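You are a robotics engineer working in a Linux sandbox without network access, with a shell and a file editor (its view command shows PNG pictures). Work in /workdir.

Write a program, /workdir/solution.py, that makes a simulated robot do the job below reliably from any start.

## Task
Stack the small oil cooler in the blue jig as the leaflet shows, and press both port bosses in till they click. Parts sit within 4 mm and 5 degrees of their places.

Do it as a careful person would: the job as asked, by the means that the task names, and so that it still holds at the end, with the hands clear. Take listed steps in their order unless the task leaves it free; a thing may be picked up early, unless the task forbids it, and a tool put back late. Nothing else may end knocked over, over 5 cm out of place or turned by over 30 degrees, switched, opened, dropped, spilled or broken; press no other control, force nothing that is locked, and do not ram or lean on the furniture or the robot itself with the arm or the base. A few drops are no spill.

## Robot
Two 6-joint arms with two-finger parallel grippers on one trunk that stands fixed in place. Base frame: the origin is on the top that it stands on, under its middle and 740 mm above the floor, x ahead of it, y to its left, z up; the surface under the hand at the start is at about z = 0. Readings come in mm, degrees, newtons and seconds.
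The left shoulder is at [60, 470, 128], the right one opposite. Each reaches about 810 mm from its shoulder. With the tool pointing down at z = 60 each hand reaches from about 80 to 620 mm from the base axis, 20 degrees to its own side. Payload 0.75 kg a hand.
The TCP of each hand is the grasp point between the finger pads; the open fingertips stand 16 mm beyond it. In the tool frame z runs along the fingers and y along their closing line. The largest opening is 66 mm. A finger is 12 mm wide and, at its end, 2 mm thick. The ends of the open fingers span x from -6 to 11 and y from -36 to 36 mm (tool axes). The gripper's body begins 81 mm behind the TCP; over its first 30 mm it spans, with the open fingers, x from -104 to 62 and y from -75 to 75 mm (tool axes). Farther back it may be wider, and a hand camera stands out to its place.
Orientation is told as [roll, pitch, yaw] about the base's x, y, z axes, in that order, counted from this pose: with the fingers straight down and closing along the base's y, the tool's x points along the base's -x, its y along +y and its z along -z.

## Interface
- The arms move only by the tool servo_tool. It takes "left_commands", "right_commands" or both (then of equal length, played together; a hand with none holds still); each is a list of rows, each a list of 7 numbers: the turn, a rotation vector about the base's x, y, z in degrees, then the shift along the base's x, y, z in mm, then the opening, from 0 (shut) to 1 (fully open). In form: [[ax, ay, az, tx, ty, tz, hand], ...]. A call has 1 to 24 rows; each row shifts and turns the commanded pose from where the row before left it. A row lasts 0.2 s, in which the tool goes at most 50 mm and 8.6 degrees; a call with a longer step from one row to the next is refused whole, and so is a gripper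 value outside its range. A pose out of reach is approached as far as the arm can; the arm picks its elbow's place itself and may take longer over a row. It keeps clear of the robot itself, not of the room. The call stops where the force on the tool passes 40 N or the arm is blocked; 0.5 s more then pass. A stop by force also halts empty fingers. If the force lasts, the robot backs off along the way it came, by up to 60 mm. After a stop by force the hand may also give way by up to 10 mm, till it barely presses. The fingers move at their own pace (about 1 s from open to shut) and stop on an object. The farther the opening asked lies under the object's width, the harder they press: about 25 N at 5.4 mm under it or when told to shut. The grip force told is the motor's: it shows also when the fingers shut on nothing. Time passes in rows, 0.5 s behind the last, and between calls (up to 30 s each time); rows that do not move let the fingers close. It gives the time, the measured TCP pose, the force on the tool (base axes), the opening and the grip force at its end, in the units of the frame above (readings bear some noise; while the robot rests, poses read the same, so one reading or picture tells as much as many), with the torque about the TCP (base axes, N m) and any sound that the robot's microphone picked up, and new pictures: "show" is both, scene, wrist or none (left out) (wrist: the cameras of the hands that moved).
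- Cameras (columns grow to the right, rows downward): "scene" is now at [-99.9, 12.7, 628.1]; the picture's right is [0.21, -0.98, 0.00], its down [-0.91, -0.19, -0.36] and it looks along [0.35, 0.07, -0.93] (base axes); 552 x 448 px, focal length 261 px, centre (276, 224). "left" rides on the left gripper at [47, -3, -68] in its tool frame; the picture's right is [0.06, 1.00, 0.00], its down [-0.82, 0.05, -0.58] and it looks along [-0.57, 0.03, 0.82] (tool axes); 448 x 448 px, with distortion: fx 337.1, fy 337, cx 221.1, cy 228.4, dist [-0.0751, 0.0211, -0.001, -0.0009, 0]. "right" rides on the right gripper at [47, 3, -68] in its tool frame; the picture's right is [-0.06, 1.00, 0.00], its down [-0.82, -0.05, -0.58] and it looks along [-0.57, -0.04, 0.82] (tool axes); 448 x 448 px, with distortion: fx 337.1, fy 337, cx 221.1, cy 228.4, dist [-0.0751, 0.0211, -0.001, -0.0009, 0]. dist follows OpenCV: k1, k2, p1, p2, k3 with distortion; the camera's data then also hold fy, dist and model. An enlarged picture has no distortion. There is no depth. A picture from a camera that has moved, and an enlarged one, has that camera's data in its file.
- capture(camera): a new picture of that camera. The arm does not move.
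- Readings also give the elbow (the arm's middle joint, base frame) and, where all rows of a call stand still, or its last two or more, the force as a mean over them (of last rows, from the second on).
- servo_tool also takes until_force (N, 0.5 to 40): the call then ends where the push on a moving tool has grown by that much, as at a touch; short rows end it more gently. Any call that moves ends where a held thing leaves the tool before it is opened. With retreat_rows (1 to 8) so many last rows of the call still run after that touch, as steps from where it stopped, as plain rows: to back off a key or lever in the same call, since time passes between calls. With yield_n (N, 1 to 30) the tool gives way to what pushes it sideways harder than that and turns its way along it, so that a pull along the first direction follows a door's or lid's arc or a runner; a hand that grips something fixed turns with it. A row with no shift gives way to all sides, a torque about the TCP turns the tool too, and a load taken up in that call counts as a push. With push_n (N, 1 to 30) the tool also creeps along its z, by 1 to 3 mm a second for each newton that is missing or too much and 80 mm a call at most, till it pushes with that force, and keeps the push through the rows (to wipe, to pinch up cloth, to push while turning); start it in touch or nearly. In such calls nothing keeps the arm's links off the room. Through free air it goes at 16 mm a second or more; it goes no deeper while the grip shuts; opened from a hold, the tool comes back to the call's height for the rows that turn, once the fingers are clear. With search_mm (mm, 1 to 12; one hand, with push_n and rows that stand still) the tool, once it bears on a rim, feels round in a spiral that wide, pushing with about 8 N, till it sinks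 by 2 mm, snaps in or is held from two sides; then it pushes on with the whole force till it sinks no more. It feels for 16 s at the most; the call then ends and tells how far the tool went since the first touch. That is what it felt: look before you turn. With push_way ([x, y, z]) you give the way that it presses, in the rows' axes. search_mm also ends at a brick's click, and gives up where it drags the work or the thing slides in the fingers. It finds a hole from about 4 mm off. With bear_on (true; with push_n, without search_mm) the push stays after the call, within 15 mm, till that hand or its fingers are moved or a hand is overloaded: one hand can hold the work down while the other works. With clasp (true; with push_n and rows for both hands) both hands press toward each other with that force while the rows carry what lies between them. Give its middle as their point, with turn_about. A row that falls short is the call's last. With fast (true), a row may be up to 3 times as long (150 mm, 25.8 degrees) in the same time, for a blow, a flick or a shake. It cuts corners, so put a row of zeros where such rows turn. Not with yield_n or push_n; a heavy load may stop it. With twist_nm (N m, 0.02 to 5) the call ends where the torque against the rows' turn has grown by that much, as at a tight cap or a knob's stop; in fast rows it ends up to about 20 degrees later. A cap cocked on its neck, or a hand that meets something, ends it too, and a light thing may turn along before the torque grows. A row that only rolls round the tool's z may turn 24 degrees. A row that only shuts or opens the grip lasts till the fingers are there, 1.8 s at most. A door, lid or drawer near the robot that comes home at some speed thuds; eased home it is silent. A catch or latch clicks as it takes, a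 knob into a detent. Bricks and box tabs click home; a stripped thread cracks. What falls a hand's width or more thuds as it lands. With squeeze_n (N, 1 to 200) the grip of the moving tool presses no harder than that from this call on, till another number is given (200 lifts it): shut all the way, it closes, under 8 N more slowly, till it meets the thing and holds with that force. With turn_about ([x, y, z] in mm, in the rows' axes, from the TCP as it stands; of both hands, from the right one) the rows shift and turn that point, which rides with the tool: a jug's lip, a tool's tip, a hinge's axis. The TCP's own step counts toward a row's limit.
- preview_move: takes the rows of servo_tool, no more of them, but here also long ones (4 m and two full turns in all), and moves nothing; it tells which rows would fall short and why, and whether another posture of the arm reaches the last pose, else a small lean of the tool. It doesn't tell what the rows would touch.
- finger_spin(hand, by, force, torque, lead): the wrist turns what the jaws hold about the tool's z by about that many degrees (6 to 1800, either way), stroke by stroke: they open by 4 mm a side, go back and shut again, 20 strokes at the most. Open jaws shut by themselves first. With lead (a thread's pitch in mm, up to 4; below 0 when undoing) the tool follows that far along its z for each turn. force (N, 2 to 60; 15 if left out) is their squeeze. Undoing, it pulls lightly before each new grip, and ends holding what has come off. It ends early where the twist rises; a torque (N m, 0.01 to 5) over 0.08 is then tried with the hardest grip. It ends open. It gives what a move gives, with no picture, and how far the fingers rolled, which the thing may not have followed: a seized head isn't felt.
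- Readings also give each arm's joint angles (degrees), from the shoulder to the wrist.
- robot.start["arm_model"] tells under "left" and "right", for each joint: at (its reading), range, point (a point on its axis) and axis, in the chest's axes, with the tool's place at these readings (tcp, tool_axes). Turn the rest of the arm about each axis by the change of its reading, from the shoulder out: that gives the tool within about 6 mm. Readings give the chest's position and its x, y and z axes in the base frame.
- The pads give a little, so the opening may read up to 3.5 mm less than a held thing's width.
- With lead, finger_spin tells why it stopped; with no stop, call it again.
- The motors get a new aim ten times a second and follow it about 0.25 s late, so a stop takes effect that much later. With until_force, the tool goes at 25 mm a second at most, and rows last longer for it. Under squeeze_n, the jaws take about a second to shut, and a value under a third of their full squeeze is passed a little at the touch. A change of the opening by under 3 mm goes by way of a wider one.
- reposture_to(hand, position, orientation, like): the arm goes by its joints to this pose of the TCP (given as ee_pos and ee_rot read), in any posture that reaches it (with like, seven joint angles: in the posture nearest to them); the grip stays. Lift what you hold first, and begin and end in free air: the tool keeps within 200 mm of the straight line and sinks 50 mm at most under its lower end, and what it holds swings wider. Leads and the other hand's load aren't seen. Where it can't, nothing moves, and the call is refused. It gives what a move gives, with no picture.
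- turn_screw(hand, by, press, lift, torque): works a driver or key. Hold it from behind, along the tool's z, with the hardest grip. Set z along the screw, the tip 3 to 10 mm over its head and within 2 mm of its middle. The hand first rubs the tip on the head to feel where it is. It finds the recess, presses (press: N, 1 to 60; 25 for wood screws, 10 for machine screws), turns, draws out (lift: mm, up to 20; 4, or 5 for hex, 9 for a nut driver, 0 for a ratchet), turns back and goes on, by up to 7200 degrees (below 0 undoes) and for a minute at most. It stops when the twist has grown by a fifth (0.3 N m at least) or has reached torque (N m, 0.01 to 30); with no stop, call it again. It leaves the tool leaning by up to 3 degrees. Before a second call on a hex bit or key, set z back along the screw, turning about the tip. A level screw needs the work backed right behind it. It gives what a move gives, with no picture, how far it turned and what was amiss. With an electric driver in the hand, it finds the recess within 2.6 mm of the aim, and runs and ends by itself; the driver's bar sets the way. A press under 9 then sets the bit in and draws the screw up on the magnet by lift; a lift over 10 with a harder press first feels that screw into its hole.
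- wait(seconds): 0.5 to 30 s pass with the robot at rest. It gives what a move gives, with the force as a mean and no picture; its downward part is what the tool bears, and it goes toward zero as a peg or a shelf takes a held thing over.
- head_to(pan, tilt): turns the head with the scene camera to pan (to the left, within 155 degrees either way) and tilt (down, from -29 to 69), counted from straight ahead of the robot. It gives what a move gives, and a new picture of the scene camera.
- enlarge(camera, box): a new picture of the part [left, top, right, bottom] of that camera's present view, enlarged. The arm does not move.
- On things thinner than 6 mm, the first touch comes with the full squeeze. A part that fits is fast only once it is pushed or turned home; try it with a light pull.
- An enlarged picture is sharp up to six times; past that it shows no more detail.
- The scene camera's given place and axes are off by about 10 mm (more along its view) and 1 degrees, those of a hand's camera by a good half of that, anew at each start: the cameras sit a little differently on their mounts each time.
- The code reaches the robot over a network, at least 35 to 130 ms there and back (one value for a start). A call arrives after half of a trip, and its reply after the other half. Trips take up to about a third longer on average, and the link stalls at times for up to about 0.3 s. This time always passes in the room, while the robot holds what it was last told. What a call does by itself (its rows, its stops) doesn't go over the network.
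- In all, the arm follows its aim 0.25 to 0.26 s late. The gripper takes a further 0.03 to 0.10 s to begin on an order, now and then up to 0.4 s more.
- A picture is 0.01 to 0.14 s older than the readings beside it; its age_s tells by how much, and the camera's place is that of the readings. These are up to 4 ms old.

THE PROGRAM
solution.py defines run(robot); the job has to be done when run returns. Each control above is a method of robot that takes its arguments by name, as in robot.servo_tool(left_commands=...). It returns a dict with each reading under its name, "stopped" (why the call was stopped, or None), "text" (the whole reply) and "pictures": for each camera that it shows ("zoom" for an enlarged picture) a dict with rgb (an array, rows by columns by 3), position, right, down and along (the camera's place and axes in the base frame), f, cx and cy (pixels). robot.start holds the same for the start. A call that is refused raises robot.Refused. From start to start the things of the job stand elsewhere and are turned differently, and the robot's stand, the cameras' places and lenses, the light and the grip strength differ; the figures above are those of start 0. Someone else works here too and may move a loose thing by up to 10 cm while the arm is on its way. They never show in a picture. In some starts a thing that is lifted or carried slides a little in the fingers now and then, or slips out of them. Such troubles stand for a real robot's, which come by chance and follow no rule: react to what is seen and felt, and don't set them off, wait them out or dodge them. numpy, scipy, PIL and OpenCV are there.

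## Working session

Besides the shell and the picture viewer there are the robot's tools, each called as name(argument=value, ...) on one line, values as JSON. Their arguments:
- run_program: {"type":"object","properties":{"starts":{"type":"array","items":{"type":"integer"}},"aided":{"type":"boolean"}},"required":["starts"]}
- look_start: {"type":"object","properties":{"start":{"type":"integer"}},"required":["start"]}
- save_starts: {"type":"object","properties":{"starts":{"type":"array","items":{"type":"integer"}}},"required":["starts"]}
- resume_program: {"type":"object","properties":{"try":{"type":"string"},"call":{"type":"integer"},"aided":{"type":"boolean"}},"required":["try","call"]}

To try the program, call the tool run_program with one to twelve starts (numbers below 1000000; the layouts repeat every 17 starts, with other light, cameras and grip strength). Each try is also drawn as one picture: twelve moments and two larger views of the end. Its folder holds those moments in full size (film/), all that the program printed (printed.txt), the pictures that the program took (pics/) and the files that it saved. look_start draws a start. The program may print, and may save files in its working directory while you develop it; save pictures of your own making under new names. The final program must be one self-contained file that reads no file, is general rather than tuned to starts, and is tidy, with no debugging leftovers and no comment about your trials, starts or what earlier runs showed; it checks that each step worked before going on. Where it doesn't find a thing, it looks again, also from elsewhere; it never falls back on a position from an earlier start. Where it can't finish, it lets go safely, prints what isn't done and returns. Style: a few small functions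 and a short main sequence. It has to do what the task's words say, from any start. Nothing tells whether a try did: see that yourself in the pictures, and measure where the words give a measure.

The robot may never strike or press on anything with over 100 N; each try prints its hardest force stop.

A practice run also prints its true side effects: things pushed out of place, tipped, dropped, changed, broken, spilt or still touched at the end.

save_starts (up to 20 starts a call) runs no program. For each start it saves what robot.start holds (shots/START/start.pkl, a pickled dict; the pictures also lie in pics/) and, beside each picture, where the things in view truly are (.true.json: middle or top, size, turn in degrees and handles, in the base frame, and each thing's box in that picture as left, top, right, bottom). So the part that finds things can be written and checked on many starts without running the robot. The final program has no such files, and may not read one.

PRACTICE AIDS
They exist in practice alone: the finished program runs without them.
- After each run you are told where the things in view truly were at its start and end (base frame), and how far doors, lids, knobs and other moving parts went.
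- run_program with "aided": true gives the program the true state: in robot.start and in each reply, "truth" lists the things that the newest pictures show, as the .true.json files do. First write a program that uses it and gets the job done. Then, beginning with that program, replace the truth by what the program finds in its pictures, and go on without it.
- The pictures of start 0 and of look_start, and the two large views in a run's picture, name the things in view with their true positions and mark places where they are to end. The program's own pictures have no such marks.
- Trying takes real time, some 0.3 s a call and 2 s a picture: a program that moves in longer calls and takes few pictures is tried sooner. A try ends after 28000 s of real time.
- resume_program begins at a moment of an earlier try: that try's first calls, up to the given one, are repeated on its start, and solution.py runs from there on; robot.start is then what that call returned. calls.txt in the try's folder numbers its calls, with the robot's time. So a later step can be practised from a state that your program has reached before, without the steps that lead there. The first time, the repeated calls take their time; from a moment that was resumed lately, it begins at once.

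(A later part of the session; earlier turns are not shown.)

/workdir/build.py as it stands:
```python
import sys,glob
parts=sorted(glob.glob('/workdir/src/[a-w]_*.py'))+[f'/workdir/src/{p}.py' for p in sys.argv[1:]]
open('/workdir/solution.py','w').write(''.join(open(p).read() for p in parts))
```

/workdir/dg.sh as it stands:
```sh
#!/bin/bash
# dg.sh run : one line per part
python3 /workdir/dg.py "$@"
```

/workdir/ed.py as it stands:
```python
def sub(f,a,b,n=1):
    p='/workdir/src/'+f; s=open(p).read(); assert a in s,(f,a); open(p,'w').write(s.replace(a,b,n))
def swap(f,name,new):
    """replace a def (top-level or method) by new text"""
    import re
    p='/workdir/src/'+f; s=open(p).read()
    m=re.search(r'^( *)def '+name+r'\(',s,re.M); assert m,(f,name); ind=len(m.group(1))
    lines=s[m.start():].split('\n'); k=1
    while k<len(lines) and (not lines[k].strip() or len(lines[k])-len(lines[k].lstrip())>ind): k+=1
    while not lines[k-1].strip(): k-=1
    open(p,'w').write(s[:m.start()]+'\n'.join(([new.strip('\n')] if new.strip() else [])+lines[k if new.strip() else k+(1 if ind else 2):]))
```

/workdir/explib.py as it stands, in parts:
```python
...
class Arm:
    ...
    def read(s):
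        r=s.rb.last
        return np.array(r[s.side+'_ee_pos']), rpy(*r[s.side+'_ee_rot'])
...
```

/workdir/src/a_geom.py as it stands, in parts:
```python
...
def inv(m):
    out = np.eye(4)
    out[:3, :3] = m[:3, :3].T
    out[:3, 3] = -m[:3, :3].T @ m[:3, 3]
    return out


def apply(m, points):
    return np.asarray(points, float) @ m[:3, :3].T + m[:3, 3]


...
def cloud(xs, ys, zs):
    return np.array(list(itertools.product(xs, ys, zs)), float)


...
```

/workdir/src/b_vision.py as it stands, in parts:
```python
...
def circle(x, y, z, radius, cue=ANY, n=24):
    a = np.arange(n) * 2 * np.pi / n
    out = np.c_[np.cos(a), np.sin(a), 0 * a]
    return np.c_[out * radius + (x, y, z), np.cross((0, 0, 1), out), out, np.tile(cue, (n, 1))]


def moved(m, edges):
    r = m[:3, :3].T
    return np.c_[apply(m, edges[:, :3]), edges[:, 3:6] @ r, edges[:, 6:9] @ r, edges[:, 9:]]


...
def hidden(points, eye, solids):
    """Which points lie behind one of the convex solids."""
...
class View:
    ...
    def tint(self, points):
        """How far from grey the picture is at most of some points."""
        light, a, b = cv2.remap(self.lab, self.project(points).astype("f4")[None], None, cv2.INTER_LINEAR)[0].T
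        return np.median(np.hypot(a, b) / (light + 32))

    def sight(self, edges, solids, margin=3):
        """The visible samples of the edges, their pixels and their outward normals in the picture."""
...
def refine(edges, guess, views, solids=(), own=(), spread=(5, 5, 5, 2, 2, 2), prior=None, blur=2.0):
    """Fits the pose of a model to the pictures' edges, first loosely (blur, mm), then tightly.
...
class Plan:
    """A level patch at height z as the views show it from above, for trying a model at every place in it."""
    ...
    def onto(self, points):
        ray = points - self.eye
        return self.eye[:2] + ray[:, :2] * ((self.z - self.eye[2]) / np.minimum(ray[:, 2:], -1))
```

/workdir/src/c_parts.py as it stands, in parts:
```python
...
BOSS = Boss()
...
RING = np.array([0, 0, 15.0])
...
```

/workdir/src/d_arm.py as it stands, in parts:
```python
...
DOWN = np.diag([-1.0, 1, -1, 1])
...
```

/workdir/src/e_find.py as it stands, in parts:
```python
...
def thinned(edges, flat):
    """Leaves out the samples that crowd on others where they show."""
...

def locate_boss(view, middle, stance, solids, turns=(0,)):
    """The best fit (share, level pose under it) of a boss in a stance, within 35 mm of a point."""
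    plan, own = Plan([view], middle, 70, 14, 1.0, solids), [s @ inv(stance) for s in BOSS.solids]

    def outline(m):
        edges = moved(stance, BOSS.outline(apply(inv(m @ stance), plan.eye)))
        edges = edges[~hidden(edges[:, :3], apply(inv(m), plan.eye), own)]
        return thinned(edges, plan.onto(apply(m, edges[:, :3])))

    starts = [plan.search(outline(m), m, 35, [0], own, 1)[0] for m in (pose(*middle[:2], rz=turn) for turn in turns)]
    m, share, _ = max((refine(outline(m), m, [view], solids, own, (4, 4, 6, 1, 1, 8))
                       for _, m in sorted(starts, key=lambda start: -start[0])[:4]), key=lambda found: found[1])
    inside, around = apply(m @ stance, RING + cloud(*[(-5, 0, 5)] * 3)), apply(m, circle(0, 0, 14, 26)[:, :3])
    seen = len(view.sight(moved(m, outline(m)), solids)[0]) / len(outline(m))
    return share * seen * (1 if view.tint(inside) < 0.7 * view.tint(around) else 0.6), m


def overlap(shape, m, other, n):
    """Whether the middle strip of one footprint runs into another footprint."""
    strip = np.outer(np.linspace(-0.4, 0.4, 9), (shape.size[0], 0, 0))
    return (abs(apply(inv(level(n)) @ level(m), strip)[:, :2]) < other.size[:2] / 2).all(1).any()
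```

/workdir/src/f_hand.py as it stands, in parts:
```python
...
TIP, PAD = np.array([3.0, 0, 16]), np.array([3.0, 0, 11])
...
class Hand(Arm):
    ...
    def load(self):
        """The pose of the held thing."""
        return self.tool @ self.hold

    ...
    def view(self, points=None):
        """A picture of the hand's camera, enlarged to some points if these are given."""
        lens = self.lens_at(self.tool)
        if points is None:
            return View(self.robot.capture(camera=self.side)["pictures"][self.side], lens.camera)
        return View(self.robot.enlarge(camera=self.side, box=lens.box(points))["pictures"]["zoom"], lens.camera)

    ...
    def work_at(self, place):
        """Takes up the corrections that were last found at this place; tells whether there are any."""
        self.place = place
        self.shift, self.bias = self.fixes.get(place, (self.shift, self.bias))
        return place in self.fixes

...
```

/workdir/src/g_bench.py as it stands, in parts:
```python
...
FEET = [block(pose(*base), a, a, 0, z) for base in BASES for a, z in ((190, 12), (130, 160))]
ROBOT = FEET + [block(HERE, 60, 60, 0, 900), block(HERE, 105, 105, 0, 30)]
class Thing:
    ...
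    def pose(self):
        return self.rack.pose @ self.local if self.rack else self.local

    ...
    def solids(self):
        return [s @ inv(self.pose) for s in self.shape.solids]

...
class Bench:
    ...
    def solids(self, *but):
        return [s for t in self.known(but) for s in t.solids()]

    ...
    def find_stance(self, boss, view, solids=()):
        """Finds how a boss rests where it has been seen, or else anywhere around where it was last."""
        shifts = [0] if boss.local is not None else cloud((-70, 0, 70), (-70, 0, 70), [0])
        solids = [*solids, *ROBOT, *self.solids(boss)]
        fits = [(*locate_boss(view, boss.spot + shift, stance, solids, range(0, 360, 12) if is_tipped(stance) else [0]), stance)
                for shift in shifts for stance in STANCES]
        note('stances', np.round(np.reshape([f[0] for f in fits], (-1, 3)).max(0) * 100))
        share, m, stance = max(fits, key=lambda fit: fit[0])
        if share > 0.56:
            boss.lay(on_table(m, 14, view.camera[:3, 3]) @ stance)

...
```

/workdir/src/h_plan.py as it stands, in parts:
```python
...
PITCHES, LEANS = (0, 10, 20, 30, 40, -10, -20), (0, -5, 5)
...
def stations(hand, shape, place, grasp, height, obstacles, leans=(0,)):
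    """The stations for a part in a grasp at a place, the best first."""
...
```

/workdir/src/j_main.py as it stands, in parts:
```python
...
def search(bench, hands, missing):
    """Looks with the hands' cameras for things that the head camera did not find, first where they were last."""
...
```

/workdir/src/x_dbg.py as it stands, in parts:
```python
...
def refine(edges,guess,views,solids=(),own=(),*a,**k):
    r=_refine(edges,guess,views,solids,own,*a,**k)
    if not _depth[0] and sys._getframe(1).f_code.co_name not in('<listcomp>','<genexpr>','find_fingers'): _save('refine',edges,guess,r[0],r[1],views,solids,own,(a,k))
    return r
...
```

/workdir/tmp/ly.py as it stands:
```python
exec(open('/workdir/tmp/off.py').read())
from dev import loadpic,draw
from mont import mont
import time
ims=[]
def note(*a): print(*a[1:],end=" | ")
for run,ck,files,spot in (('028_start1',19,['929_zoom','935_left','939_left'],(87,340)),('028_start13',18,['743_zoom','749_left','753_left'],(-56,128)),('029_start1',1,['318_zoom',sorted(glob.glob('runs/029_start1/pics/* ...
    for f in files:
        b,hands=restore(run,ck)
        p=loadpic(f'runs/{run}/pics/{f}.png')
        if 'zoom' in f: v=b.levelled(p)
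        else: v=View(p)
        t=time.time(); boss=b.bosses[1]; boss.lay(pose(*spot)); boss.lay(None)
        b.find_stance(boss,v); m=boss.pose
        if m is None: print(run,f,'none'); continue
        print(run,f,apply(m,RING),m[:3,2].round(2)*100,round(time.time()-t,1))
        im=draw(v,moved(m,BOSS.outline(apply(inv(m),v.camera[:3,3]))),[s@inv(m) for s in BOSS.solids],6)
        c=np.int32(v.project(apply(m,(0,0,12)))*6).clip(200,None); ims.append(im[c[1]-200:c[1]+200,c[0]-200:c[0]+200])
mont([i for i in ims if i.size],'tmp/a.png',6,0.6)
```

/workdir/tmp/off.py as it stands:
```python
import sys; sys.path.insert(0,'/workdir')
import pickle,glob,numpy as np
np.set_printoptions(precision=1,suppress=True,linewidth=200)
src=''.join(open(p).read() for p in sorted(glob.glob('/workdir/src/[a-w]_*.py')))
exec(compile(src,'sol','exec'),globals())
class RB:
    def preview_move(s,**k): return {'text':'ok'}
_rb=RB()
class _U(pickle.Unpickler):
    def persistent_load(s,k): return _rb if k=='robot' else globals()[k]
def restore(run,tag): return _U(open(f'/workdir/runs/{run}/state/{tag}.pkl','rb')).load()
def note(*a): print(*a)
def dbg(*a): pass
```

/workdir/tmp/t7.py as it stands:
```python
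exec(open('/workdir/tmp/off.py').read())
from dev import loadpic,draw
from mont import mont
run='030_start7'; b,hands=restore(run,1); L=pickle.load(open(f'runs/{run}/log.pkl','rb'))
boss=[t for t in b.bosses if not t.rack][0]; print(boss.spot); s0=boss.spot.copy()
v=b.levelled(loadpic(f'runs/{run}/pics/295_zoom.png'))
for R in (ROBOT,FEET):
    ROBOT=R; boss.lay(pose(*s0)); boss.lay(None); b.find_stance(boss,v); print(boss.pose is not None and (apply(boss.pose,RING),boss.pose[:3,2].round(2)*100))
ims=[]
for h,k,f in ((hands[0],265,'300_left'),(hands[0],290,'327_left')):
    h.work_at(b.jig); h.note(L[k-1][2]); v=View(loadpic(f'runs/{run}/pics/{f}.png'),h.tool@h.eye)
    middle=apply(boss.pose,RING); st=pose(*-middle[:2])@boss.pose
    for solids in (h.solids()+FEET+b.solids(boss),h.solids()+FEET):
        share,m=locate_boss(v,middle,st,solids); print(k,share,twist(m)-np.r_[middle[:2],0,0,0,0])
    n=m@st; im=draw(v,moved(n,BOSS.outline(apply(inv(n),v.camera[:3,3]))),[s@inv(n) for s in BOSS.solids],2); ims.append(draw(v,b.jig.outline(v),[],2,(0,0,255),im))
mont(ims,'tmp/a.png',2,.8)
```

View /workdir/tmp/a.png

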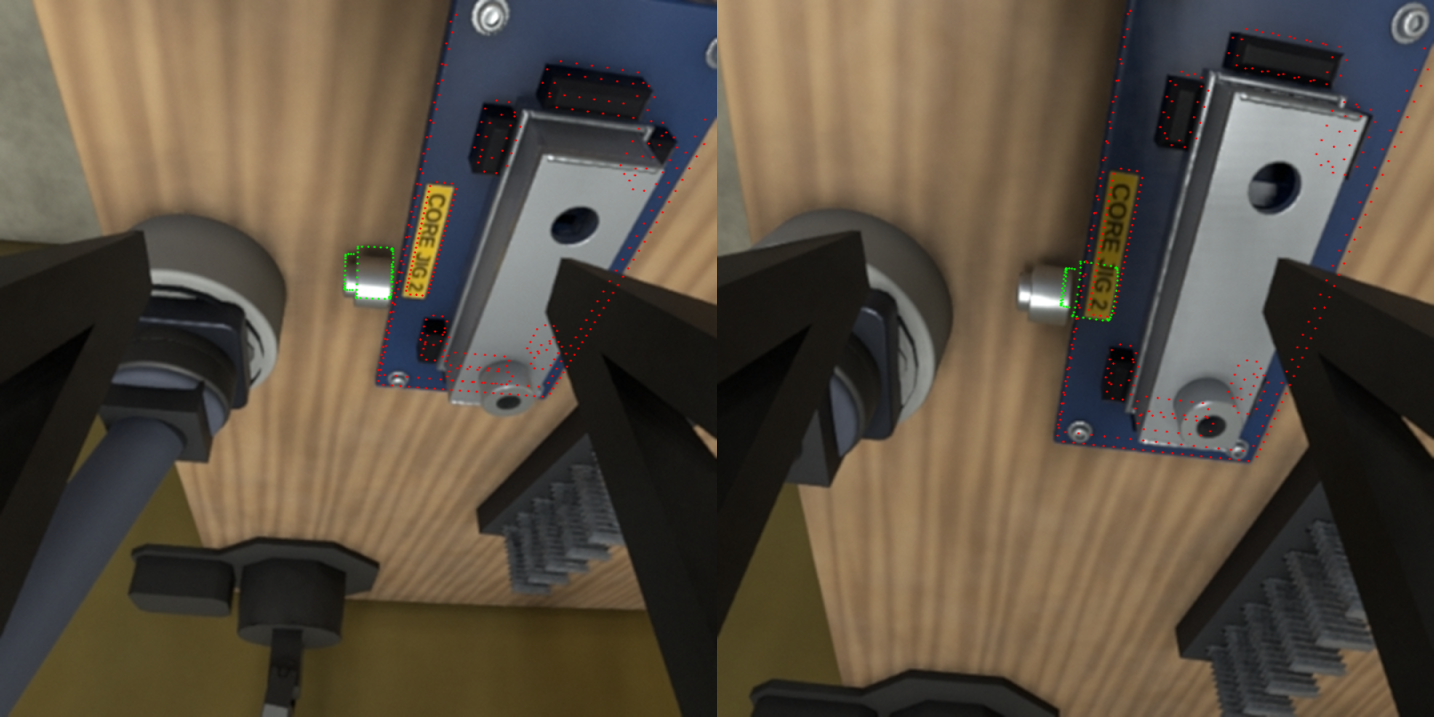

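```bash
cd /workdir; cat > tmp/e.py <<'E'
from ed import *
swap('e_find.py','locate_boss','''
def locate_boss(view, middle, stance, solids, turns=(0,)):
    """The best fit (share, level pose under it) of a boss in a stance, within 35 mm of a point."""
    plan, own = Plan([view], middle, 70, 14, 1.0, solids), [s @ inv(stance) for s in BOSS.solids]

    def outline(m):
        edges = moved(stance, BOSS.outline(apply(inv(m @ stance), plan.eye)))
        edges = edges[~hidden(edges[:, :3], apply(inv(m), plan.eye), own)]
        return thinned(edges, plan.onto(apply(m, edges[:, :3])))

    def weight(m):
        """Less for a boss that is partly hidden, or that is no greyer than what is around it."""
        inside, around = apply(m @ stance, RING + cloud(*[(-5, 0, 5)] * 3)), apply(m, circle(0, 0, 14, 26)[:, :3])
        seen = len(view.sight(moved(m, outline(m)), solids)[0]) / len(outline(m))
        return seen * (1 if view.tint(inside) < 0.7 * view.tint(around) else 0.6)

    starts = [start for m in (pose(*middle[:2], rz=turn) for turn in turns)
              for start in plan.search(outline(m), m, 35, [0], own, 1 if len(turns) > 1 else 8, 6)]
    starts = sorted(starts, key=lambda start: -start[0] * weight(start[1]))[:4]
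    fits = [refine(outline(m), m, [view], solids, own, (4, 4, 6, 1, 1, 8)) for _, m in starts]
    return max(((share * weight(m), m) for m, share, _ in fits), key=lambda found: found[0])
''')
sub('g_bench.py','''        solids = [*solids, *ROBOT, *self.solids(boss)]''','''        solids = [*solids, *FEET, *self.solids(boss)]''')
E
PYTHONPATH=. python3 tmp/e.py; sed -i 's/for R in (ROBOT,FEET)/for R in (ROBOT,)/' tmp/t7.py; time python3 tmp/t7.py; cp tmp/a.png tmp/b.png; python3 tmp/ly.py
```

```text
[81.77 30.24  0.  ]
stances [51. 54. 73.]
(array([89.98, 32.06, 13.2 ]), array([100.,  -3.,   0.]))
265 0.691280050721703 [-2.41  7.62  3.24 -0.04  0.27  5.76]
265 0.691280050721703 [-2.41  7.62  3.24 -0.04  0.27  5.76]
290 0.7446910104227341 [-2.11 -2.04 -0.7   0.    0.13  2.58]
290 0.7446910104227341 [-2.11 -2.04 -0.7   0.    0.13  2.58]
[66. 69. 81.] | 028_start1 929_zoom [ 67.82 333.14  13.2 ] [-96.  27.   0.] 4.2
[51. 57. 82.] | 028_start1 935_left [ 71.68 307.54  13.2 ] [-98.  22.   0.] 4.4
[47. 57. 71.] | 028_start1 939_left [ 89.55 312.31  13.2 ] [-97.  23.   0.] 4.3
[64. 69. 81.] | 028_start13 743_zoom [-67.6  156.22  13.2 ] [-20.  98.   0.] 4.1
[48. 55. 61.] | 028_start13 749_left [-70.93 134.09  13.2 ] [-23.  97.   0.] 4.3
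[58. 61. 77.] | 028_start13 753_left [-80.15 115.75  13.2 ] [-23.  97.   0.] 4.4
[74. 89. 64.] | 029_start1 318_zoom [ 90.1  329.45  16.5 ] [  4. -73.  68.] 4.2
[41. 65. 46.] | 029_start1 310_left [101.4  304.99  16.5 ] [ 14. -72.  68.] 4.4
[39. 77. 44.] | 029_start16 663_zoom [364.89 279.87  16.5 ] [ 69. -25.  68.] 4.3
[39. 62. 55.] | 029_start16 667_left [367.73 274.83  16.5 ] [ 68. -27.  68.] 4.4
[39. 55. 58.] | 029_start16 671_left [367.13 270.63  13.2 ] [-44. -90.   0.] 4.4
[41. 69. 41.] | 029_start16 675_left [364.76 271.94  16.5 ] [ 67. -29.  68.] 4.3
real	0m5.010s
user	0m5.071s
sys	0m0.116s
```

View /workdir/tmp/b.png

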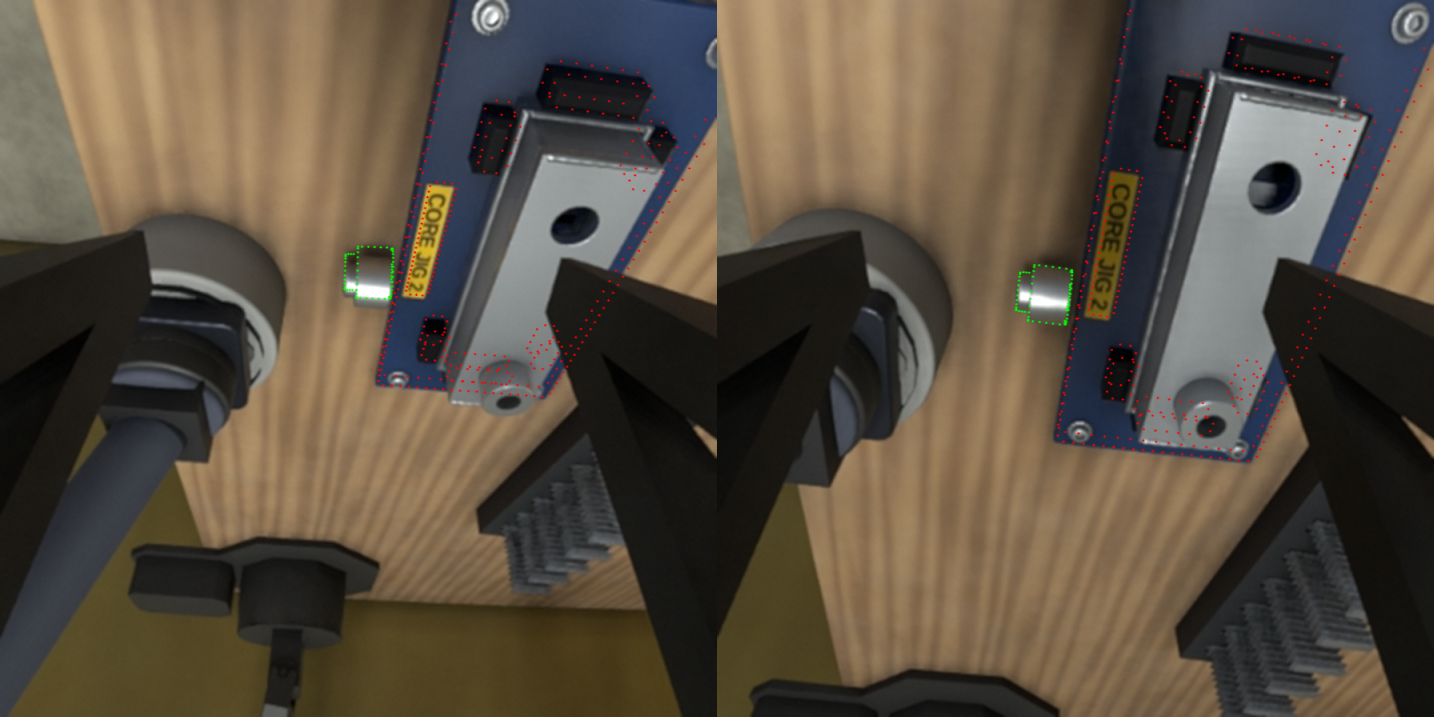

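```bash
cd /workdir; python3 build.py x_exp x_dbg
```

```text
(no output)
```

run_program(starts=[7,13,3,0,2,4], aided=true)

```text
start 7: the program ran to its end; ended at 271 s after 192 calls; force stops 0; side effects: none; picture: runs/032_start7/film.png
truly, at the start (base frame, mm): lower tank middle [16.0, 249.0, 15.0], turned -105.0 degrees; flat tube middle [241.0, 416.0, 64.0], turned -85.0 degrees; flat tube middle [244.0, 386.0, 64.0], turned -85.0 degrees; flat tube middle [247.0, 356.0, 64.0], turned -85.0 degrees; flat tube middle [250.0, 326.0, 64.0], turned -85.0 degrees; flat tube middle [253.0, 296.0, 64.0], turned -85.0 degrees; flat tube middle [255.0, 266.0, 64.0], turned -85.0 degrees; side plate middle [238.0, 447.0, 64.0], turned -85.0 degrees; side plate middle [258.0, 234.0, 64.0], turned -85.0 degrees; fin strip middle [299.0, -74.0, 46.0], turned -98.0 degrees; fin strip middle [294.0, -103.0, 46.0], turned -98.0 degrees; fin strip middle [290.0, -133.0, 46.0], turned -98.0 degrees; fin strip middle [286.0, -163.0, 46.0], turned -98.0 degrees; fin strip middle [282.0, -192.0, 46.0], turned -98.0 degrees; fin strip middle [277.0, -222.0, 46.0], turned -98.0 degrees; fin strip middle [273.0, -252.0, 46.0], turned -98.0 degrees
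truly, at the end (base frame, mm): lower tank middle [16.0, 249.0, 15.0], turned -105.0 degrees; flat tube middle [241.0, 416.0, 64.0], turned -85.0 degrees; flat tube middle [244.0, 386.0, 64.0], turned -85.0 degrees; flat tube middle [247.0, 356.0, 64.0], turned -85.0 degrees; flat tube middle [250.0, 326.0, 64.0], turned -85.0 degrees; flat tube middle [253.0, 296.0, 64.0], turned -85.0 degrees; flat tube middle [255.0, 266.0, 64.0], turned -85.0 degrees; side plate middle [238.0, 447.0, 64.0], turned -85.0 degrees; side plate middle [258.0, 234.0, 64.0], turned -85.0 degrees; fin strip middle [299.0, -74.0, 46.0], turned -98.0 degrees; fin strip middle [294.0, -103.0, 46.0], turned -98.0 degrees; fin strip middle [290.0, -133.0, 46.0], turned -98.0 degrees; fin strip middle [286.0, -163.0, 46.0], turned -98.0 degrees; fin strip middle [282.0, -192.0, 46.0], turned -98.0 degrees; fin strip middle [277.0, -222.0, 46.0], turned -98.0 degrees; fin strip middle [273.0, -252.0, 46.0], turned -98.0 degrees

start 13: the program ran to its end; ended at 468 s after 375 calls; force stops 1, the hardest at 51 N; side effects: none; picture: runs/032_start13/film.png
truly, at the start (base frame, mm): lower tank middle [47.0, 171.0, 15.0], turned -78.0 degrees; flat tube middle [174.0, 221.0, 64.0], turned -60.0 degrees; flat tube middle [189.0, 195.0, 64.0], turned -60.0 degrees; flat tube middle [204.0, 169.0, 64.0], turned -60.0 degrees; flat tube middle [219.0, 143.0, 64.0], turned -60.0 degrees; flat tube middle [234.0, 117.0, 64.0], turned -60.0 degrees; flat tube middle [249.0, 91.0, 64.0], turned -60.0 degrees; side plate middle [160.0, 245.0, 64.0], turned -60.0 degrees; side plate middle [265.0, 63.0, 64.0], turned -60.0 degrees; fin strip middle [225.0, -254.0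, 46.0], turned -85.0 degrees; fin strip middle [227.0, -284.0, 46.0], turned -85.0 degrees; fin strip middle [230.0, -313.0, 46.0], turned -85.0 degrees; fin strip middle [232.0, -343.0, 46.0], turned -85.0 degrees; fin strip middle [235.0, -373.0, 46.0], turned -85.0 degrees; fin strip middle [237.0, -403.0, 46.0], turned -85.0 degrees; fin strip middle [240.0, -433.0, 46.0], turned -85.0 degrees
truly, at the end (base frame, mm): lower tank middle [47.0, 171.0, 15.0], turned -78.0 degrees; flat tube middle [174.0, 221.0, 64.0], turned -60.0 degrees; flat tube middle [189.0, 195.0, 64.0], turned -60.0 degrees; flat tube middle [204.0, 169.0, 64.0], turned -60.0 degrees; flat tube middle [219.0, 143.0, 64.0], turned -60.0 degrees; flat tube middle [234.0, 117.0, 64.0], turned -60.0 degrees; flat tube middle [249.0, 91.0, 64.0], turned -60.0 degrees; side plate middle [160.0, 245.0, 64.0], turned -60.0 degrees; side plate middle [265.0, 63.0, 64.0], turned -60.0 degrees; fin strip middle [225.0, -254.0, 46.0], turned -85.0 degrees; fin strip middle [227.0, -284.0, 46.0], turned -85.0 degrees; fin strip middle [230.0, -313.0, 46.0], turned -85.0 degrees; fin strip middle [232.0, -343.0, 46.0], turned -85.0 degrees; fin strip middle [235.0, -373.0, 46.0], turned -85.0 degrees; fin strip middle [237.0, -403.0, 46.0], turned -85.0 degrees; fin strip middle [240.0, -433.0, 46.0], turned -85.0 degrees

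start 3: the program ran to its end; ended at 868 s after 6932 calls; force stops 0; side effects: none; picture: runs/032_start3/film.png
truly, at the start (base frame, mm): lower tank middle [56.0, 172.0, 15.0], turned -119.0 degrees; flat tube middle [260.0, 310.0, 64.0], turned -81.0 degrees; flat tube middle [265.0, 280.0, 64.0], turned -81.0 degrees; flat tube middle [270.0, 250.0, 64.0], turned -81.0 degrees; flat tube middle [275.0, 221.0, 64.0], turned -81.0 degrees; flat tube middle [279.0, 191.0, 64.0], turned -81.0 degrees; flat tube middle [284.0, 161.0, 64.0], turned -81.0 degrees; side plate middle [256.0, 337.0, 64.0], turned -81.0 degrees; side plate middle [289.0, 130.0, 64.0], turned -81.0 degrees; fin strip middle [248.0, -191.0, 46.0], turned -88.0 degrees; fin strip middle [249.0, -221.0, 46.0], turned -88.0 degrees; fin strip middle [250.0, -251.0, 46.0], turned -88.0 degrees; fin strip middle [251.0, -281.0, 46.0], turned -88.0 degrees; fin strip middle [253.0, -311.0, 46.0], turned -88.0 degrees; fin strip middle [254.0, -341.0, 46.0], turned -88.0 degrees; fin strip middle [255.0, -371.0, 46.0], turned -88.0 degrees
truly, at the end (base frame, mm): lower tank middle [56.0, 172.0, 15.0], turned -119.0 degrees; flat tube middle [260.0, 310.0, 64.0], turned -81.0 degrees; flat tube middle [265.0, 280.0, 64.0], turned -81.0 degrees; flat tube middle [270.0, 250.0, 64.0], turned -81.0 degrees; flat tube middle [275.0, 221.0, 64.0], turned -81.0 degrees; flat tube middle [279.0, 191.0, 64.0], turned -81.0 degrees; flat tube middle [284.0, 161.0, 64.0], turned -81.0 degrees; side plate middle [256.0, 337.0, 64.0], turned -81.0 degrees; side plate middle [289.0, 130.0, 64.0], turned -81.0 degrees; fin strip middle [248.0, -191.0, 46.0], turned -88.0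 degrees; fin strip middle [249.0, -221.0, 46.0], turned -88.0 degrees; fin strip middle [250.0, -251.0, 46.0], turned -88.0 degrees; fin strip middle [251.0, -281.0, 46.0], turned -88.0 degrees; fin strip middle [253.0, -311.0, 46.0], turned -88.0 degrees; fin strip middle [254.0, -341.0, 46.0], turned -88.0 degrees; fin strip middle [255.0, -371.0, 46.0], turned -88.0 degrees
Not finished: no hand can take the boss 1 to its place. Not in place: lower tank, boss 1, tube 1, tube 2, tube 3, tube 4, tube 5, tube 6, side plate 1, side plate 2, fin strip 1, fin strip 2, fin strip 3, fin strip 4, fin strip 5, fin strip 6, fin strip 7.

start 0: the program ran to its end; ended at 318 s after 231 calls; force stops 0; side effects: none; picture: runs/032_start0/film.png
truly, at the start (base frame, mm): lower tank middle [97.0, 307.0, 15.0], turned 78.0 degrees; flat tube middle [250.0, 270.0, 64.0], turned -75.0 degrees; flat tube middle [258.0, 241.0, 64.0], turned -75.0 degrees; flat tube middle [266.0, 212.0, 64.0], turned -75.0 degrees; flat tube middle [274.0, 183.0, 64.0], turned -75.0 degrees; flat tube middle [281.0, 154.0, 64.0], turned -75.0 degrees; flat tube middle [289.0, 125.0, 64.0], turned -75.0 degrees; side plate middle [243.0, 297.0, 64.0], turned -75.0 degrees; side plate middle [297.0, 94.0, 64.0], turned -75.0 degrees; fin strip middle [293.0, -88.0, 46.0], turned -90.0 degrees; fin strip middle [293.0, -118.0, 46.0], turned -90.0 degrees; fin strip middle [293.0, -148.0, 46.0], turned -90.0 degrees; fin strip middle [293.0, -178.0, 46.0], turned -90.0 degrees; fin strip middle [293.0, -208.0, 46.0], turned -90.0 degrees; fin strip middle [293.0, -238.0, 46.0], turned -90.0 degrees; fin strip middle [293.0, -268.0, 46.0], turned -90.0 degrees
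truly, at the end (base frame, mm): lower tank middle [97.0, 307.0, 15.0], turned 78.0 degrees; flat tube middle [250.0, 270.0, 64.0], turned -75.0 degrees; flat tube middle [258.0, 241.0, 64.0], turned -75.0 degrees; flat tube middle [266.0, 212.0, 64.0], turned -75.0 degrees; flat tube middle [274.0, 183.0, 64.0], turned -75.0 degrees; flat tube middle [281.0, 154.0, 64.0], turned -75.0 degrees; flat tube middle [289.0, 125.0, 64.0], turned -75.0 degrees; side plate middle [243.0, 297.0, 64.0], turned -75.0 degrees; side plate middle [297.0, 94.0, 64.0], turned -75.0 degrees; fin strip middle [293.0, -88.0, 46.0], turned -90.0 degrees; fin strip middle [293.0, -118.0, 46.0], turned -90.0 degrees; fin strip middle [293.0, -148.0, 46.0], turned -90.0 degrees; fin strip middle [293.0, -178.0, 46.0], turned -90.0 degrees; fin strip middle [293.0, -208.0, 46.0], turned -90.0 degrees; fin strip middle [293.0, -238.0, 46.0], turned -90.0 degrees; fin strip middle [293.0, -268.0, 46.0], turned -90.0 degrees

start 2: the program ran to its end; ended at 579 s after 399 calls; force stops 0; side effects: none; picture: runs/032_start2/film.png
truly, at the start (base frame, mm): lower tank middle [13.0, 155.0, 15.0], turned 177.0 degrees; flat tube middle [160.0, 310.0, 64.0], turned -90.0 degrees; flat tube middle [160.0, 280.0, 64.0], turned -90.0 degrees; flat tube middle [160.0, 250.0, 64.0], turned -90.0 degrees; flat tube middle [161.0, 220.0, 64.0], turned -90.0 degrees; flat tube middle [161.0, 190.0, 64.0], turned -90.0 degrees; flat tube middle [161.0, 160.0, 64.0], turned -90.0 degrees; side plate middle [160.0, 338.0, 64.0], turned -90.0 degrees; side plate middle [161.0, 128.0, 64.0], turned -90.0 degrees; fin strip middle [215.0, -284.0, 46.0], turned -93.0 degrees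; fin strip middle [213.0, -314.0, 46.0], turned -93.0 degrees; fin strip middle [212.0, -344.0, 46.0], turned -93.0 degrees; fin strip middle [210.0, -374.0, 46.0], turned -93.0 degrees; fin strip middle [209.0, -404.0, 46.0], turned -93.0 degrees; fin strip middle [207.0, -434.0, 46.0], turned -93.0 degrees; fin strip middle [205.0, -464.0, 46.0], turned -93.0 degrees
truly, at the end (base frame, mm): lower tank middle [13.0, 155.0, 15.0], turned 177.0 degrees; flat tube middle [160.0, 310.0, 64.0], turned -90.0 degrees; flat tube middle [160.0, 280.0, 64.0], turned -90.0 degrees; flat tube middle [160.0, 250.0, 64.0], turned -90.0 degrees; flat tube middle [161.0, 220.0, 64.0], turned -90.0 degrees; flat tube middle [161.0, 190.0, 64.0], turned -90.0 degrees; flat tube middle [161.0, 160.0, 64.0], turned -90.0 degrees; side plate middle [160.0, 338.0, 64.0], turned -90.0 degrees; side plate middle [161.0, 128.0, 64.0], turned -90.0 degrees; fin strip middle [215.0, -284.0, 46.0], turned -93.0 degrees; fin strip middle [213.0, -314.0, 46.0], turned -93.0 degrees; fin strip middle [212.0, -344.0, 46.0], turned -93.0 degrees; fin strip middle [210.0, -374.0, 46.0], turned -93.0 degrees; fin strip middle [209.0, -404.0, 46.0], turned -93.0 degrees; fin strip middle [207.0, -434.0, 46.0], turned -93.0 degrees; fin strip middle [205.0, -464.0, 46.0], turned -93.0 degrees

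start 4: the program ran to its end; ended at 415 s after 271 calls; force stops 0; side effects: none; picture: runs/032_start4/film.png
truly, at the start (base frame, mm): lower tank middle [47.0, 275.0, 15.0], turned -92.0 degrees; flat tube middle [214.0, 340.0, 64.0], turned -93.0 degrees; flat tube middle [212.0, 310.0, 64.0], turned -93.0 degrees; flat tube middle [211.0, 280.0, 64.0], turned -93.0 degrees; flat tube middle [209.0, 250.0, 64.0], turned -93.0 degrees; flat tube middle [208.0, 220.0, 64.0], turned -93.0 degrees; flat tube middle [207.0, 190.0, 64.0], turned -93.0 degrees; side plate middle [215.0, 368.0, 64.0], turned -93.0 degrees; side plate middle [205.0, 158.0, 64.0], turned -93.0 degrees; fin strip middle [178.0, -243.0, 46.0], turned -78.0 degrees; fin strip middle [185.0, -272.0, 46.0], turned -78.0 degrees; fin strip middle [191.0, -301.0, 46.0], turned -78.0 degrees; fin strip middle [197.0, -331.0, 46.0], turned -78.0 degrees; fin strip middle [204.0, -360.0, 46.0], turned -78.0 degrees; fin strip middle [210.0, -389.0, 46.0], turned -78.0 degrees; fin strip middle [217.0, -419.0, 46.0], turned -78.0 degrees
truly, at the end (base frame, mm): lower tank middle [47.0, 275.0, 15.0], turned -92.0 degrees; flat tube middle [214.0, 340.0, 64.0], turned -93.0 degrees; flat tube middle [212.0, 310.0, 64.0], turned -93.0 degrees; flat tube middle [211.0, 280.0, 64.0], turned -93.0 degrees; flat tube middle [209.0, 250.0, 64.0], turned -93.0 degrees; flat tube middle [208.0, 220.0, 64.0], turned -93.0 degrees; flat tube middle [207.0, 190.0, 64.0], turned -93.0 degrees; side plate middle [215.0, 368.0, 64.0], turned -93.0 degrees; side plate middle [205.0, 158.0, 64.0], turned -93.0 degrees; fin strip middle [178.0, -243.0, 46.0], turned -78.0 degrees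; fin strip middle [185.0, -272.0, 46.0], turned -78.0 degrees; fin strip middle [191.0, -301.0, 46.0], turned -78.0 degrees; fin strip middle [197.0, -331.0, 46.0], turned -78.0 degrees; fin strip middle [204.0, -360.0, 46.0], turned -78.0 degrees; fin strip middle [210.0, -389.0, 46.0], turned -78.0 degrees; fin strip middle [217.0, -419.0, 46.0], turned -78.0 degrees
```

```bash
cd /workdir; ./dg.sh 032 | cut -c1-330
```

```text
032_start0 headerR0 upperR0 boss1L0 snap DROPboss2 
   183 recovered [array([103.6, 296.3,  77.6]), array([197.3, 483.2,   9.3])] boss2L10 snap 224 ALL DONE 231 cpu 40
032_start2 headerR0 upperR0 
   !!74 trouble the right hand does not see the upper tank where it was 
   84 recovered [array([ 11.8, 168. , 176. ]), array([ -18.8, -132.6,  105.6]), array([-49.5, 303.6,  -0. ]), array([245.4, 118.5,  -1.4])] upperR10 boss2R20 snap DROPboss1 
   190 recovered [array([ 11.8, 168. , 176. ]), array([-29.8, 330.8,  49.4])] asideLboss1-90 asideLboss155 
   !!273 left hand out of reach, approached as far as the arm can: row 2 (row 2: the arm would meet the robot's body; s 
   !!273 trouble the left arm did not get there: out of reach 
   !!278 left hand out of reach, approached as far as the arm can: row 1 (row 1: the arm would meet the robot's body; s 
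   !!278 trouble the left arm did not get there: out of reach 
   290 recovered [array([ 11.8, 168. , 176. ]), array([ -8. , 313.6, 102.1])] asideLboss155 boss1L0 snap 392 ALL DONE 399 cpu 89
032_start3 headerR0 upperR10 boss2L-10 snap DROPboss1 
   !!266 left hand out of reach, approached as far as the arm can: row 6 (row 6: the arm would meet the robot's body; s 
   !!266 trouble the left arm did not get there: out of reach 
   276 recovered [array([ 59.6, 162. ,  60.6]), array([171.9, 378.1,  -0.2])] 
   !!1616 trouble no hand can take the boss 1 to its place 
   1620 recovered [array([ 59.6, 162. ,  60.6]), array([171.9, 378.1,  -0.2])] 
   !!2960 trouble no hand can take the boss 1 to its place 
   2964 recovered [array([ 59.6, 162. ,  60.6]), array([171.9, 378.1,  -0.2])] 
   !!4243 trouble no hand can take the boss 1 to its place 
   4247 recovered [array([ 59.6, 162. ,  60.6]), array([171.9, 378.1,  -0.2])] 
   !!5587 trouble no hand can take the boss 1 to its place 
   5591 recovered [array([ 59.6, 162. ,  60.6]), array([171.9, 378.1,  -0.2])] 
   !!6929 trouble no hand can take the boss 1 to its place 6932 cpu 231
032_start4 headerR-10 upperR0 boss2L10x2 snap DROPboss1 
   189 recovered [array([ 49.5, 279.3,  88.1]), array([-9.7, 99.9, 88.5])] asideLboss1-40 boss1L0 snap 264 ALL DONE 271 cpu 43
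032_start7 headerR10 upperR0 boss1L0 snap DROPboss2 
   !!142 trouble the left hand does not see the boss 2 where it was 
   151 recovered [array([  8.6, 254.8,  75.5]), array([29.8, 87.3, -0. ])] boss2L-10 snap 185 ALL DONE 192 cpu 33
032_start13 headerR10 upperR0 boss2L10 snap DROPboss1 
   169 recovered [array([ 57.1, 182. , 102. ]), array([ 12.4, 328.8,  45.6])] asideLboss1-90 
   !!288 stopped in row 1 (left hand): the force on the tool passed its limit at 51 N (the readings are from after the  asideLboss1-40 
   !!305 stopped in row 8 (left hand): the held thing left the tool; the commanded pose is now the measured one 
   !!305 trouble the left arm did not get there: stopped in row 8 (left hand): the held thing left the tool; the comman 
   314 recovered [array([ 57.1, 182. , 102. ]), array([ 19.4, 342.5, 146.7])] boss1L40 snap 367 ALL DONE 375 cpu 75
```

```bash
cd /workdir; awk '/== DROP/{f=1} f' runs/032_start3/log.txt | head -8 | cut -c1-200; grep -h "boss 1\[" runs/032_start3/log.txt | cut -c1-330; ./dg.sh 0 2>/dev/null | grep -A3 "_start3 " | grep -o "^0.._start3\|aside[A-Za-z0-9-]*\|boss[12][LR][-0-9x]*" | tr '\n' ' '; echo; awk '/== DROP/{f=1} f' runs/032_start13/log.txt | sed -n '6,48p' | cut -c1-200 | sed 's/fix \[.*//'
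```

```text
260 == DROP boss 1
264   fit043 visit 0.92 [-5.9 -0.6  7.  -0.1  0.1 -0. ] 
266 !! left hand out of reach, approached as far as the arm can: row 6 (row 6: the arm would meet the robot's body; short by 4.0 mm and 0.0 degrees)
266 !! trouble the left arm did not get there: out of reach
275 scan [160.  54.  30.] [0.93, 0.78, 0.77]
275 scan [26.4 26.4 24. ] [0.94, 0.46, 0.44]
276   fit044 locate_boss 0.86 [-1.  -1.6  3.3  0.7 -0.8 -0.2] 
276   fit045 locate_boss 0.24 [-0.2 -0.2  1.1 -0.  -0.3 -0.2] 
10 jig[175.  -9. -90.] wall[ 327. -698.    0.] leaflet[ 458. -114.  -89.] lower tank[ 60. 162.  61.] header plate[ 127. -224.  103.] upper tank[  22. -168.   99.] boss 1[172. 378.  -0.] boss 2[199. 437.  -0.] tube rack[276. 226.  99.] fin rack[ 258. -289.   92.]

158   fit043 see_held 0.79 [-0.  -0.7 -0.9  0.  -0.2 -0. ] [0.6 0.2 1.  0.9 1.7 1. ]
168 scan [160.  54.  30.] [0.92, 0.77, 0.75]
168 scan [26.4 26.4 24. ] [0.49, 0.47, 0.43]
169   fit044 locate_boss 0.1 [ 1.5 -1.6 -1.3  0.1 -0.7 -2. ] 
169   fit045 locate_boss 0.11 [ 1.5 -1.  -0.5  0.1 -0.7 -1.8] 
169   fit046 locate_boss 0.09 [-1.9 -0.4 -0.4  0.1  0.  -0. ] 
169   fit047 locate_boss 0.1 [-2.  -0.  -0.   0.1  0.3  1.4] 
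169   fit048 locate_boss 0.09 [ 2.8 -1.9 -1.   0.1  0.2 -2.6] 
169   fit049 locate_boss 0.11 [-0.5 -0.6 -0.1 -0.   0.1  1.7] 
169   fit050 locate_boss 0.06 [ 0.5 -1.4 -0.   0.   0.1 -1.5] 
169   fit051 locate_boss 0.05 [-0.5  5.3  4.2 -0.1 -0.   0.7] 
169   fit052 locate_boss 0.4 [  0.2  -0.1  -0.    0.    0.5 -12.2] 
169   fit053 locate_boss 0.23 [ 1.1  1.  -0.9 -0.   0.   0. ] 
169   fit054 locate_boss 0.24 [  0.5  -0.1  -0.1   0.   -0.3 -12.2] 
169   fit055 locate_boss 0.23 [ 0.8  1.4 -0.5 -0.   0.2 11.6] 
169   fit056 locate_boss 0.1 [ 1.5 -1.6 -1.3  0.1 -0.7 -2. ] 
169   fit057 locate_boss 0.1 [ 1.6 -2.  -1.8  0.1 -0.7 -1.9] 
169   fit058 locate_boss 0.15 [ 0.1 -1.4 -1.1 -0.1 -0.1 -0.9] 
169   fit059 locate_boss 0.12 [ 0.5  0.5  0.2 -0.   0.1  0.5] 
169   fit060 locate_boss 0.08 [-0.  -0.7 -0.7 -0.  -0.   2.6] 
169   fit061 locate_boss 0.07 [-1.  -0.2 -0.2  0.1  0.2 -3. ] 
169   fit062 locate_boss 0.08 [-1.3 -0.2  1.2  0.1 -0.  -4.5] 
169   fit063 locate_boss 0.06 [-2.3 -0.8  0.3  0.1 -0.1 -6.4] 
169   fit064 locate_boss 0.4 [  0.1  -0.3   0.1   0.    0.5 -12.3] 
169   fit065 locate_boss 0.22 [  0.4  -0.3  -0.3   0.   -0.3 -12. ] 
169   fit066 locate_boss 0.28 [ 1.2 -0.2  0.   0.   0.4 -0.2] 
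169   fit067 locate_boss 0.23 [-4.   1.4  2.4  0.  -0.2 21.7] 
169   fit068 locate_boss 0.2 [ 1.2 -0.5 -0.3  0.  -0.5 -1.5] 
169   fit069 locate_boss 0.13 [-0.3 -0.  -1.1 -0.2 -0.  -0.2] 
169   fit070 locate_boss 0.23 [ 1.3 -0.7 -0.8 -0.  -0.4 -1.6] 
169   fit071 locate_boss 0.14 [ 1.2 -0.5 -0.7 -0.  -0.5 -1.8] 
169   fit072 locate_boss 0.33 [ 0.5  2.5  2.4 -0.1  1.2  3.2] 
169   fit073 locate_boss 0.3 [ 1.3  0.4  2.2  0.1  0.7 -7.7] 
169   fit074 locate_boss 0.24 [ -1.1  -3.    1.9   0.2  -0.8 -10.9] 
169   fit075 locate_boss 0.32 [ 0.6  0.6  1.  -0.2  0.8 13.2] 
169   fit076 locate_boss 0.5 [ 0.4  0.   0.  -0.   0.2 -9.9] 
169   fit077 locate_boss 0.39 [-0.8 -0.5 -0.7  0.   0.4 -8.6] 
169   fit078 locate_boss 0.55 [  1.2  -0.5   0.   -0.    0.1 -21. ] 
169   fit079 locate_boss 0.35 [-0.3 -0.  -0.1  0.   0.3 -0.2] 
169   fit080 locate_boss 0.1 [ 0.7  2.4  4.  -0.   0.2 -0. ] 
169   fit081 locate_boss 0.13 [ 2.6  0.3  1.  -0.  -0.   0. ] 
169   fit082 locate_boss 0.04 [ 0.9 -1.  -0.1  0.   0.  -0. ] 
169   fit083 locate_boss 0.07 [ 1.   0.6  0.5 -0.1 -0.1 -0.3] 
```

```bash
cd /workdir; cat > tmp/e.py <<'E'
from ed import *
sub('x_dbg.py',"not in('<listcomp>','<genexpr>','find_fingers')","not in('<listcomp>','<genexpr>','find_fingers','locate_boss')")
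E
PYTHONPATH=. python3 tmp/e.py; awk '/== DROP/{f=1} f' runs/032_start13/log.txt | grep -v locate_boss | sed -n '8,42p' | cut -c1-200 | sed 's/fix \[.*//'; ls -d runs/*_start3
```

```text
168 scan [26.4 26.4 24. ] [0.49, 0.47, 0.43]
169 stances [44. 51. 84.]
169 recovered [array([ 57.1, 182. , 102. ]), array([ 12.4, 328.8,  45.6])]
258 == aside left boss 1 -90.0 [ 0.  0. 17.] 0 [ 12.4 328.8  13.2 -91.7 -51.4 -91.7] [  20.   325.    13.2 -127.3    0.   127.3]
268   fit156 fit_group 0.76 [3.9 0.6 1.3 0.2 0.2 0. ] [1.6 0.9 0.8 0.9 0.8 2. ]
272 gripped t 319.7 gap 25.8 F [-1.4, -0.8, -0.3] 
273 lifted t 322.1 gap 25.8 F [-0.2, -0.3, -0.4] 
274   fit157 see_held 0.76 [ 0.8 -0.3  0.3 -0.1  0.   0. ] [1.1 0.3 0.6 0.9 1.4 1. ]
278 lowered 14 t 331.2 gap 25.8 F [0.7, 0.7, 0.0] err [ 8.2  6.8 -1.9  1.3 -2.2 -0.2] 
282 lowered 10 t 337.3 gap 25.8 F [0.2, 1.7, -0.6] err [ 6.2  5.  -0.6  1.2 -0.4 -0.7] 
283 lowered 7 t 339.4 gap 25.8 F [0.4, -0.7, -0.6] err [ 7.1  2.7 -0.4  1.  -0.   0.5] 
284 lowered 4 t 341.0 gap 25.8 F [0.1, 2.4, -0.3] err [ 1.9  1.8 -0.4  1.4 -0.3 -0.4] 
285 lowered 1 t 342.9 gap 25.8 F [-0.9, -1.2, 0.8] err [ 1.5  1.1 -0.8  1.4 -0.3 -0.1] 
286 lowered -2 t 344.9 gap 25.3 F [0.6, 2.9, 14.7] err [-2.2  3.3 -1.   1.5 -0.3 -0.9] 
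287 lowered -5 t 346.9 gap 25.4 F [1.5, 3.4, 32.1] err [-3.3  3.2 -1.   1.4 -0.3 -0.9] 
288 !! stopped in row 1 (left hand): the force on the tool passed its limit at 51 N (the readings are from after the stop); the commanded pose is now the measured one
293 == aside left boss 1 -40.0 [ 0.  0. 17.] 0 [ 21.  329.1  13.2   0.  -90.   -0. ] [ 30. 325.   0.   0.   0. -90.]
301   fit162 fit_group 0.86 [ 4.5 -0.6  3.5  0.2  0.2  0.1] [0.7 0.9 2.  0.9 0.9 1.9]
304 gripped t 371.4 gap 25.1 F [-1.2, -0.7, 0.3] 
305 !! stopped in row 8 (left hand): the held thing left the tool; the commanded pose is now the measured one
305 !! trouble the left arm did not get there: stopped in row 8 (left hand): the held thing left the tool; the commanded pose is now the measured one
313 scan [160.  54.  30.] [0.92, 0.77, 0.75]
313 scan [26.4 26.4 24. ] [0.56, 0.49, 0.47]
314 stances [39. 87. 44.]
314 recovered [array([ 57.1, 182. , 102. ]), array([ 19.4, 342.5, 146.7])]
330 == boss 1 left 40.0 [ 0.  0. 17.] 5 140 85.99891401591046
340   fit275 fit_group 0.72 [-1.2  0.2 -0.5  0.   0.4  0. ] [1.6 0.6 0.8 0.9 0.9 2. ]
343 gripped t 423.9 gap 26.4 F [-1.7, -0.8, 0.8] 
344 lifted t 426.4 gap 26.4 F [2.1, 0.8, -1.7] 
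345   fit276 see_held 0.62 [ 0.4 -0.3 -1.3  0.2 -2.3  0. ] [1.  0.3 0.5 0.9 1.4 1. ]
349   fit277 see_held 0.86 [-0.  -0.2  0.1  0.1  0.2 -0. ] [0.8 0.3 0.3 0.5 0.8 0.5]
353   fit278 see_held 0.85 [-0.1 -0.   0.   0.1  0.2 -0. ] [0.8 0.3 0.3 0.5 0.8 0.5]
353   fit279 fit_group 0.8 [ 0.2 -1.3 -0.3 -1.1  0.5 -0.5] [0.7 0.3 0.7 0.7 0.9 0.4]
353 first t 437.1 gap 26.0 F [0.3, -1.6, 0.1] err [24.   1.4 -0.3  1.  -0.4  0.7] 
359   fit280 see_held 0.86 [ 0.1 -0.  -0.   0.1  0.1  0. ] [0.8 0.3 0.3 0.5 0.8 0.5]
runs/006_start3
runs/031_start3
runs/032_start3
```

```bash
cd /workdir; cat > tmp/t3.py <<'E'
exec(open('/workdir/tmp/off.py').read())
import re,collections
run='032_start3'; b,hands=restore(run,1); L=pickle.load(open(f'runs/{run}/log.pkl','rb'))
pv=[(i,k,r) for i,(n,k,r) in enumerate(L) if n=='preview_move' and 150<i<262]
print(len(pv),pv[0][0]); print(pv[0][2]['text'][:700])
c=collections.Counter()
for i,k,r in pv:
    rows=list(k.values())[0]; t=r['text']
    bad=re.findall(r'row (\d+): ([^;]*); short by ([\d.]+)',t)
    c[(list(k)[0][0],tuple(sorted(set(int(x[0])-len(rows) for x in bad))),tuple(set(x[1] for x in bad)))]+=1
for k,v in c.most_common(12): print(v,k)
h=hands[0]; h.work_at(b.jig); print(h.shift,h.bias)
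boss=b.bosses[0]
for pitch in PITCHES:
    g=pose(0,0,17,ry=-pitch)@DOWN@pose(*-PAD)
    st=stations(h,BOSS,boss.pose,g,65,b.solids(boss),LEANS)
    print(pitch,len(st),[(round(s.cost),s.turn,s.lean,s.low.round().astype(int)[1:5].tolist()) for s in st[:3]])
print(L[265][2]['text'][:200]); print(L[266][2]['left_joint angles'],L[266][2]['left_ee_pos'],L[266][2]['left_ee_rot'])
E
python3 tmp/t3.py
```

```text
111 151
every row is in reach
55 ('l', (), ())
44 ('l', (-3,), ("the arm would meet the robot's body",))
10 ('l', (-2,), ("the arm would meet the robot's body",))
2 ('l', (-1,), ("the arm would meet the robot's body",))
[ -6.1 -13.9  -2.6] [ 0.   0.   0.  -3.4 -0.8 -1.7]
0 10 [(20, 0, 0, [-28, 157, 3, 51]), (33, 180, 0, [-29, 158, 3, 52]), (40, 0, 5, [-30, 159, 9, 50])]
10 7 [(30, 180, 0, [-21, 153, 9, 58]), (36, 180, 5, [-19, 152, 5, 59]), (46, 200, 0, [-22, 154, 12, 56])]
20 2 [(32, 180, 0, [-12, 148, 12, 64]), (55, 100, -5, [-12, 148, -5, 64])]
30 0 []
40 0 []
-10 7 [(18, 0, 0, [-20, 152, 9, 57]), (36, 0, 5, [-21, 154, 13, 56]), (39, 0, -5, [-17, 151, 5, 59])]
-20 2 [(21, 0, 0, [-11, 147, 12, 63]), (41, 0, 5, [-12, 149, 16, 63])]
every row is in reach
[21.9, -24.0, 0.0, 141.4, 11.1, 82.1, 21.4] [170.3, 384.7, 103.1] [-2.3, 21.9, 2.6]
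```

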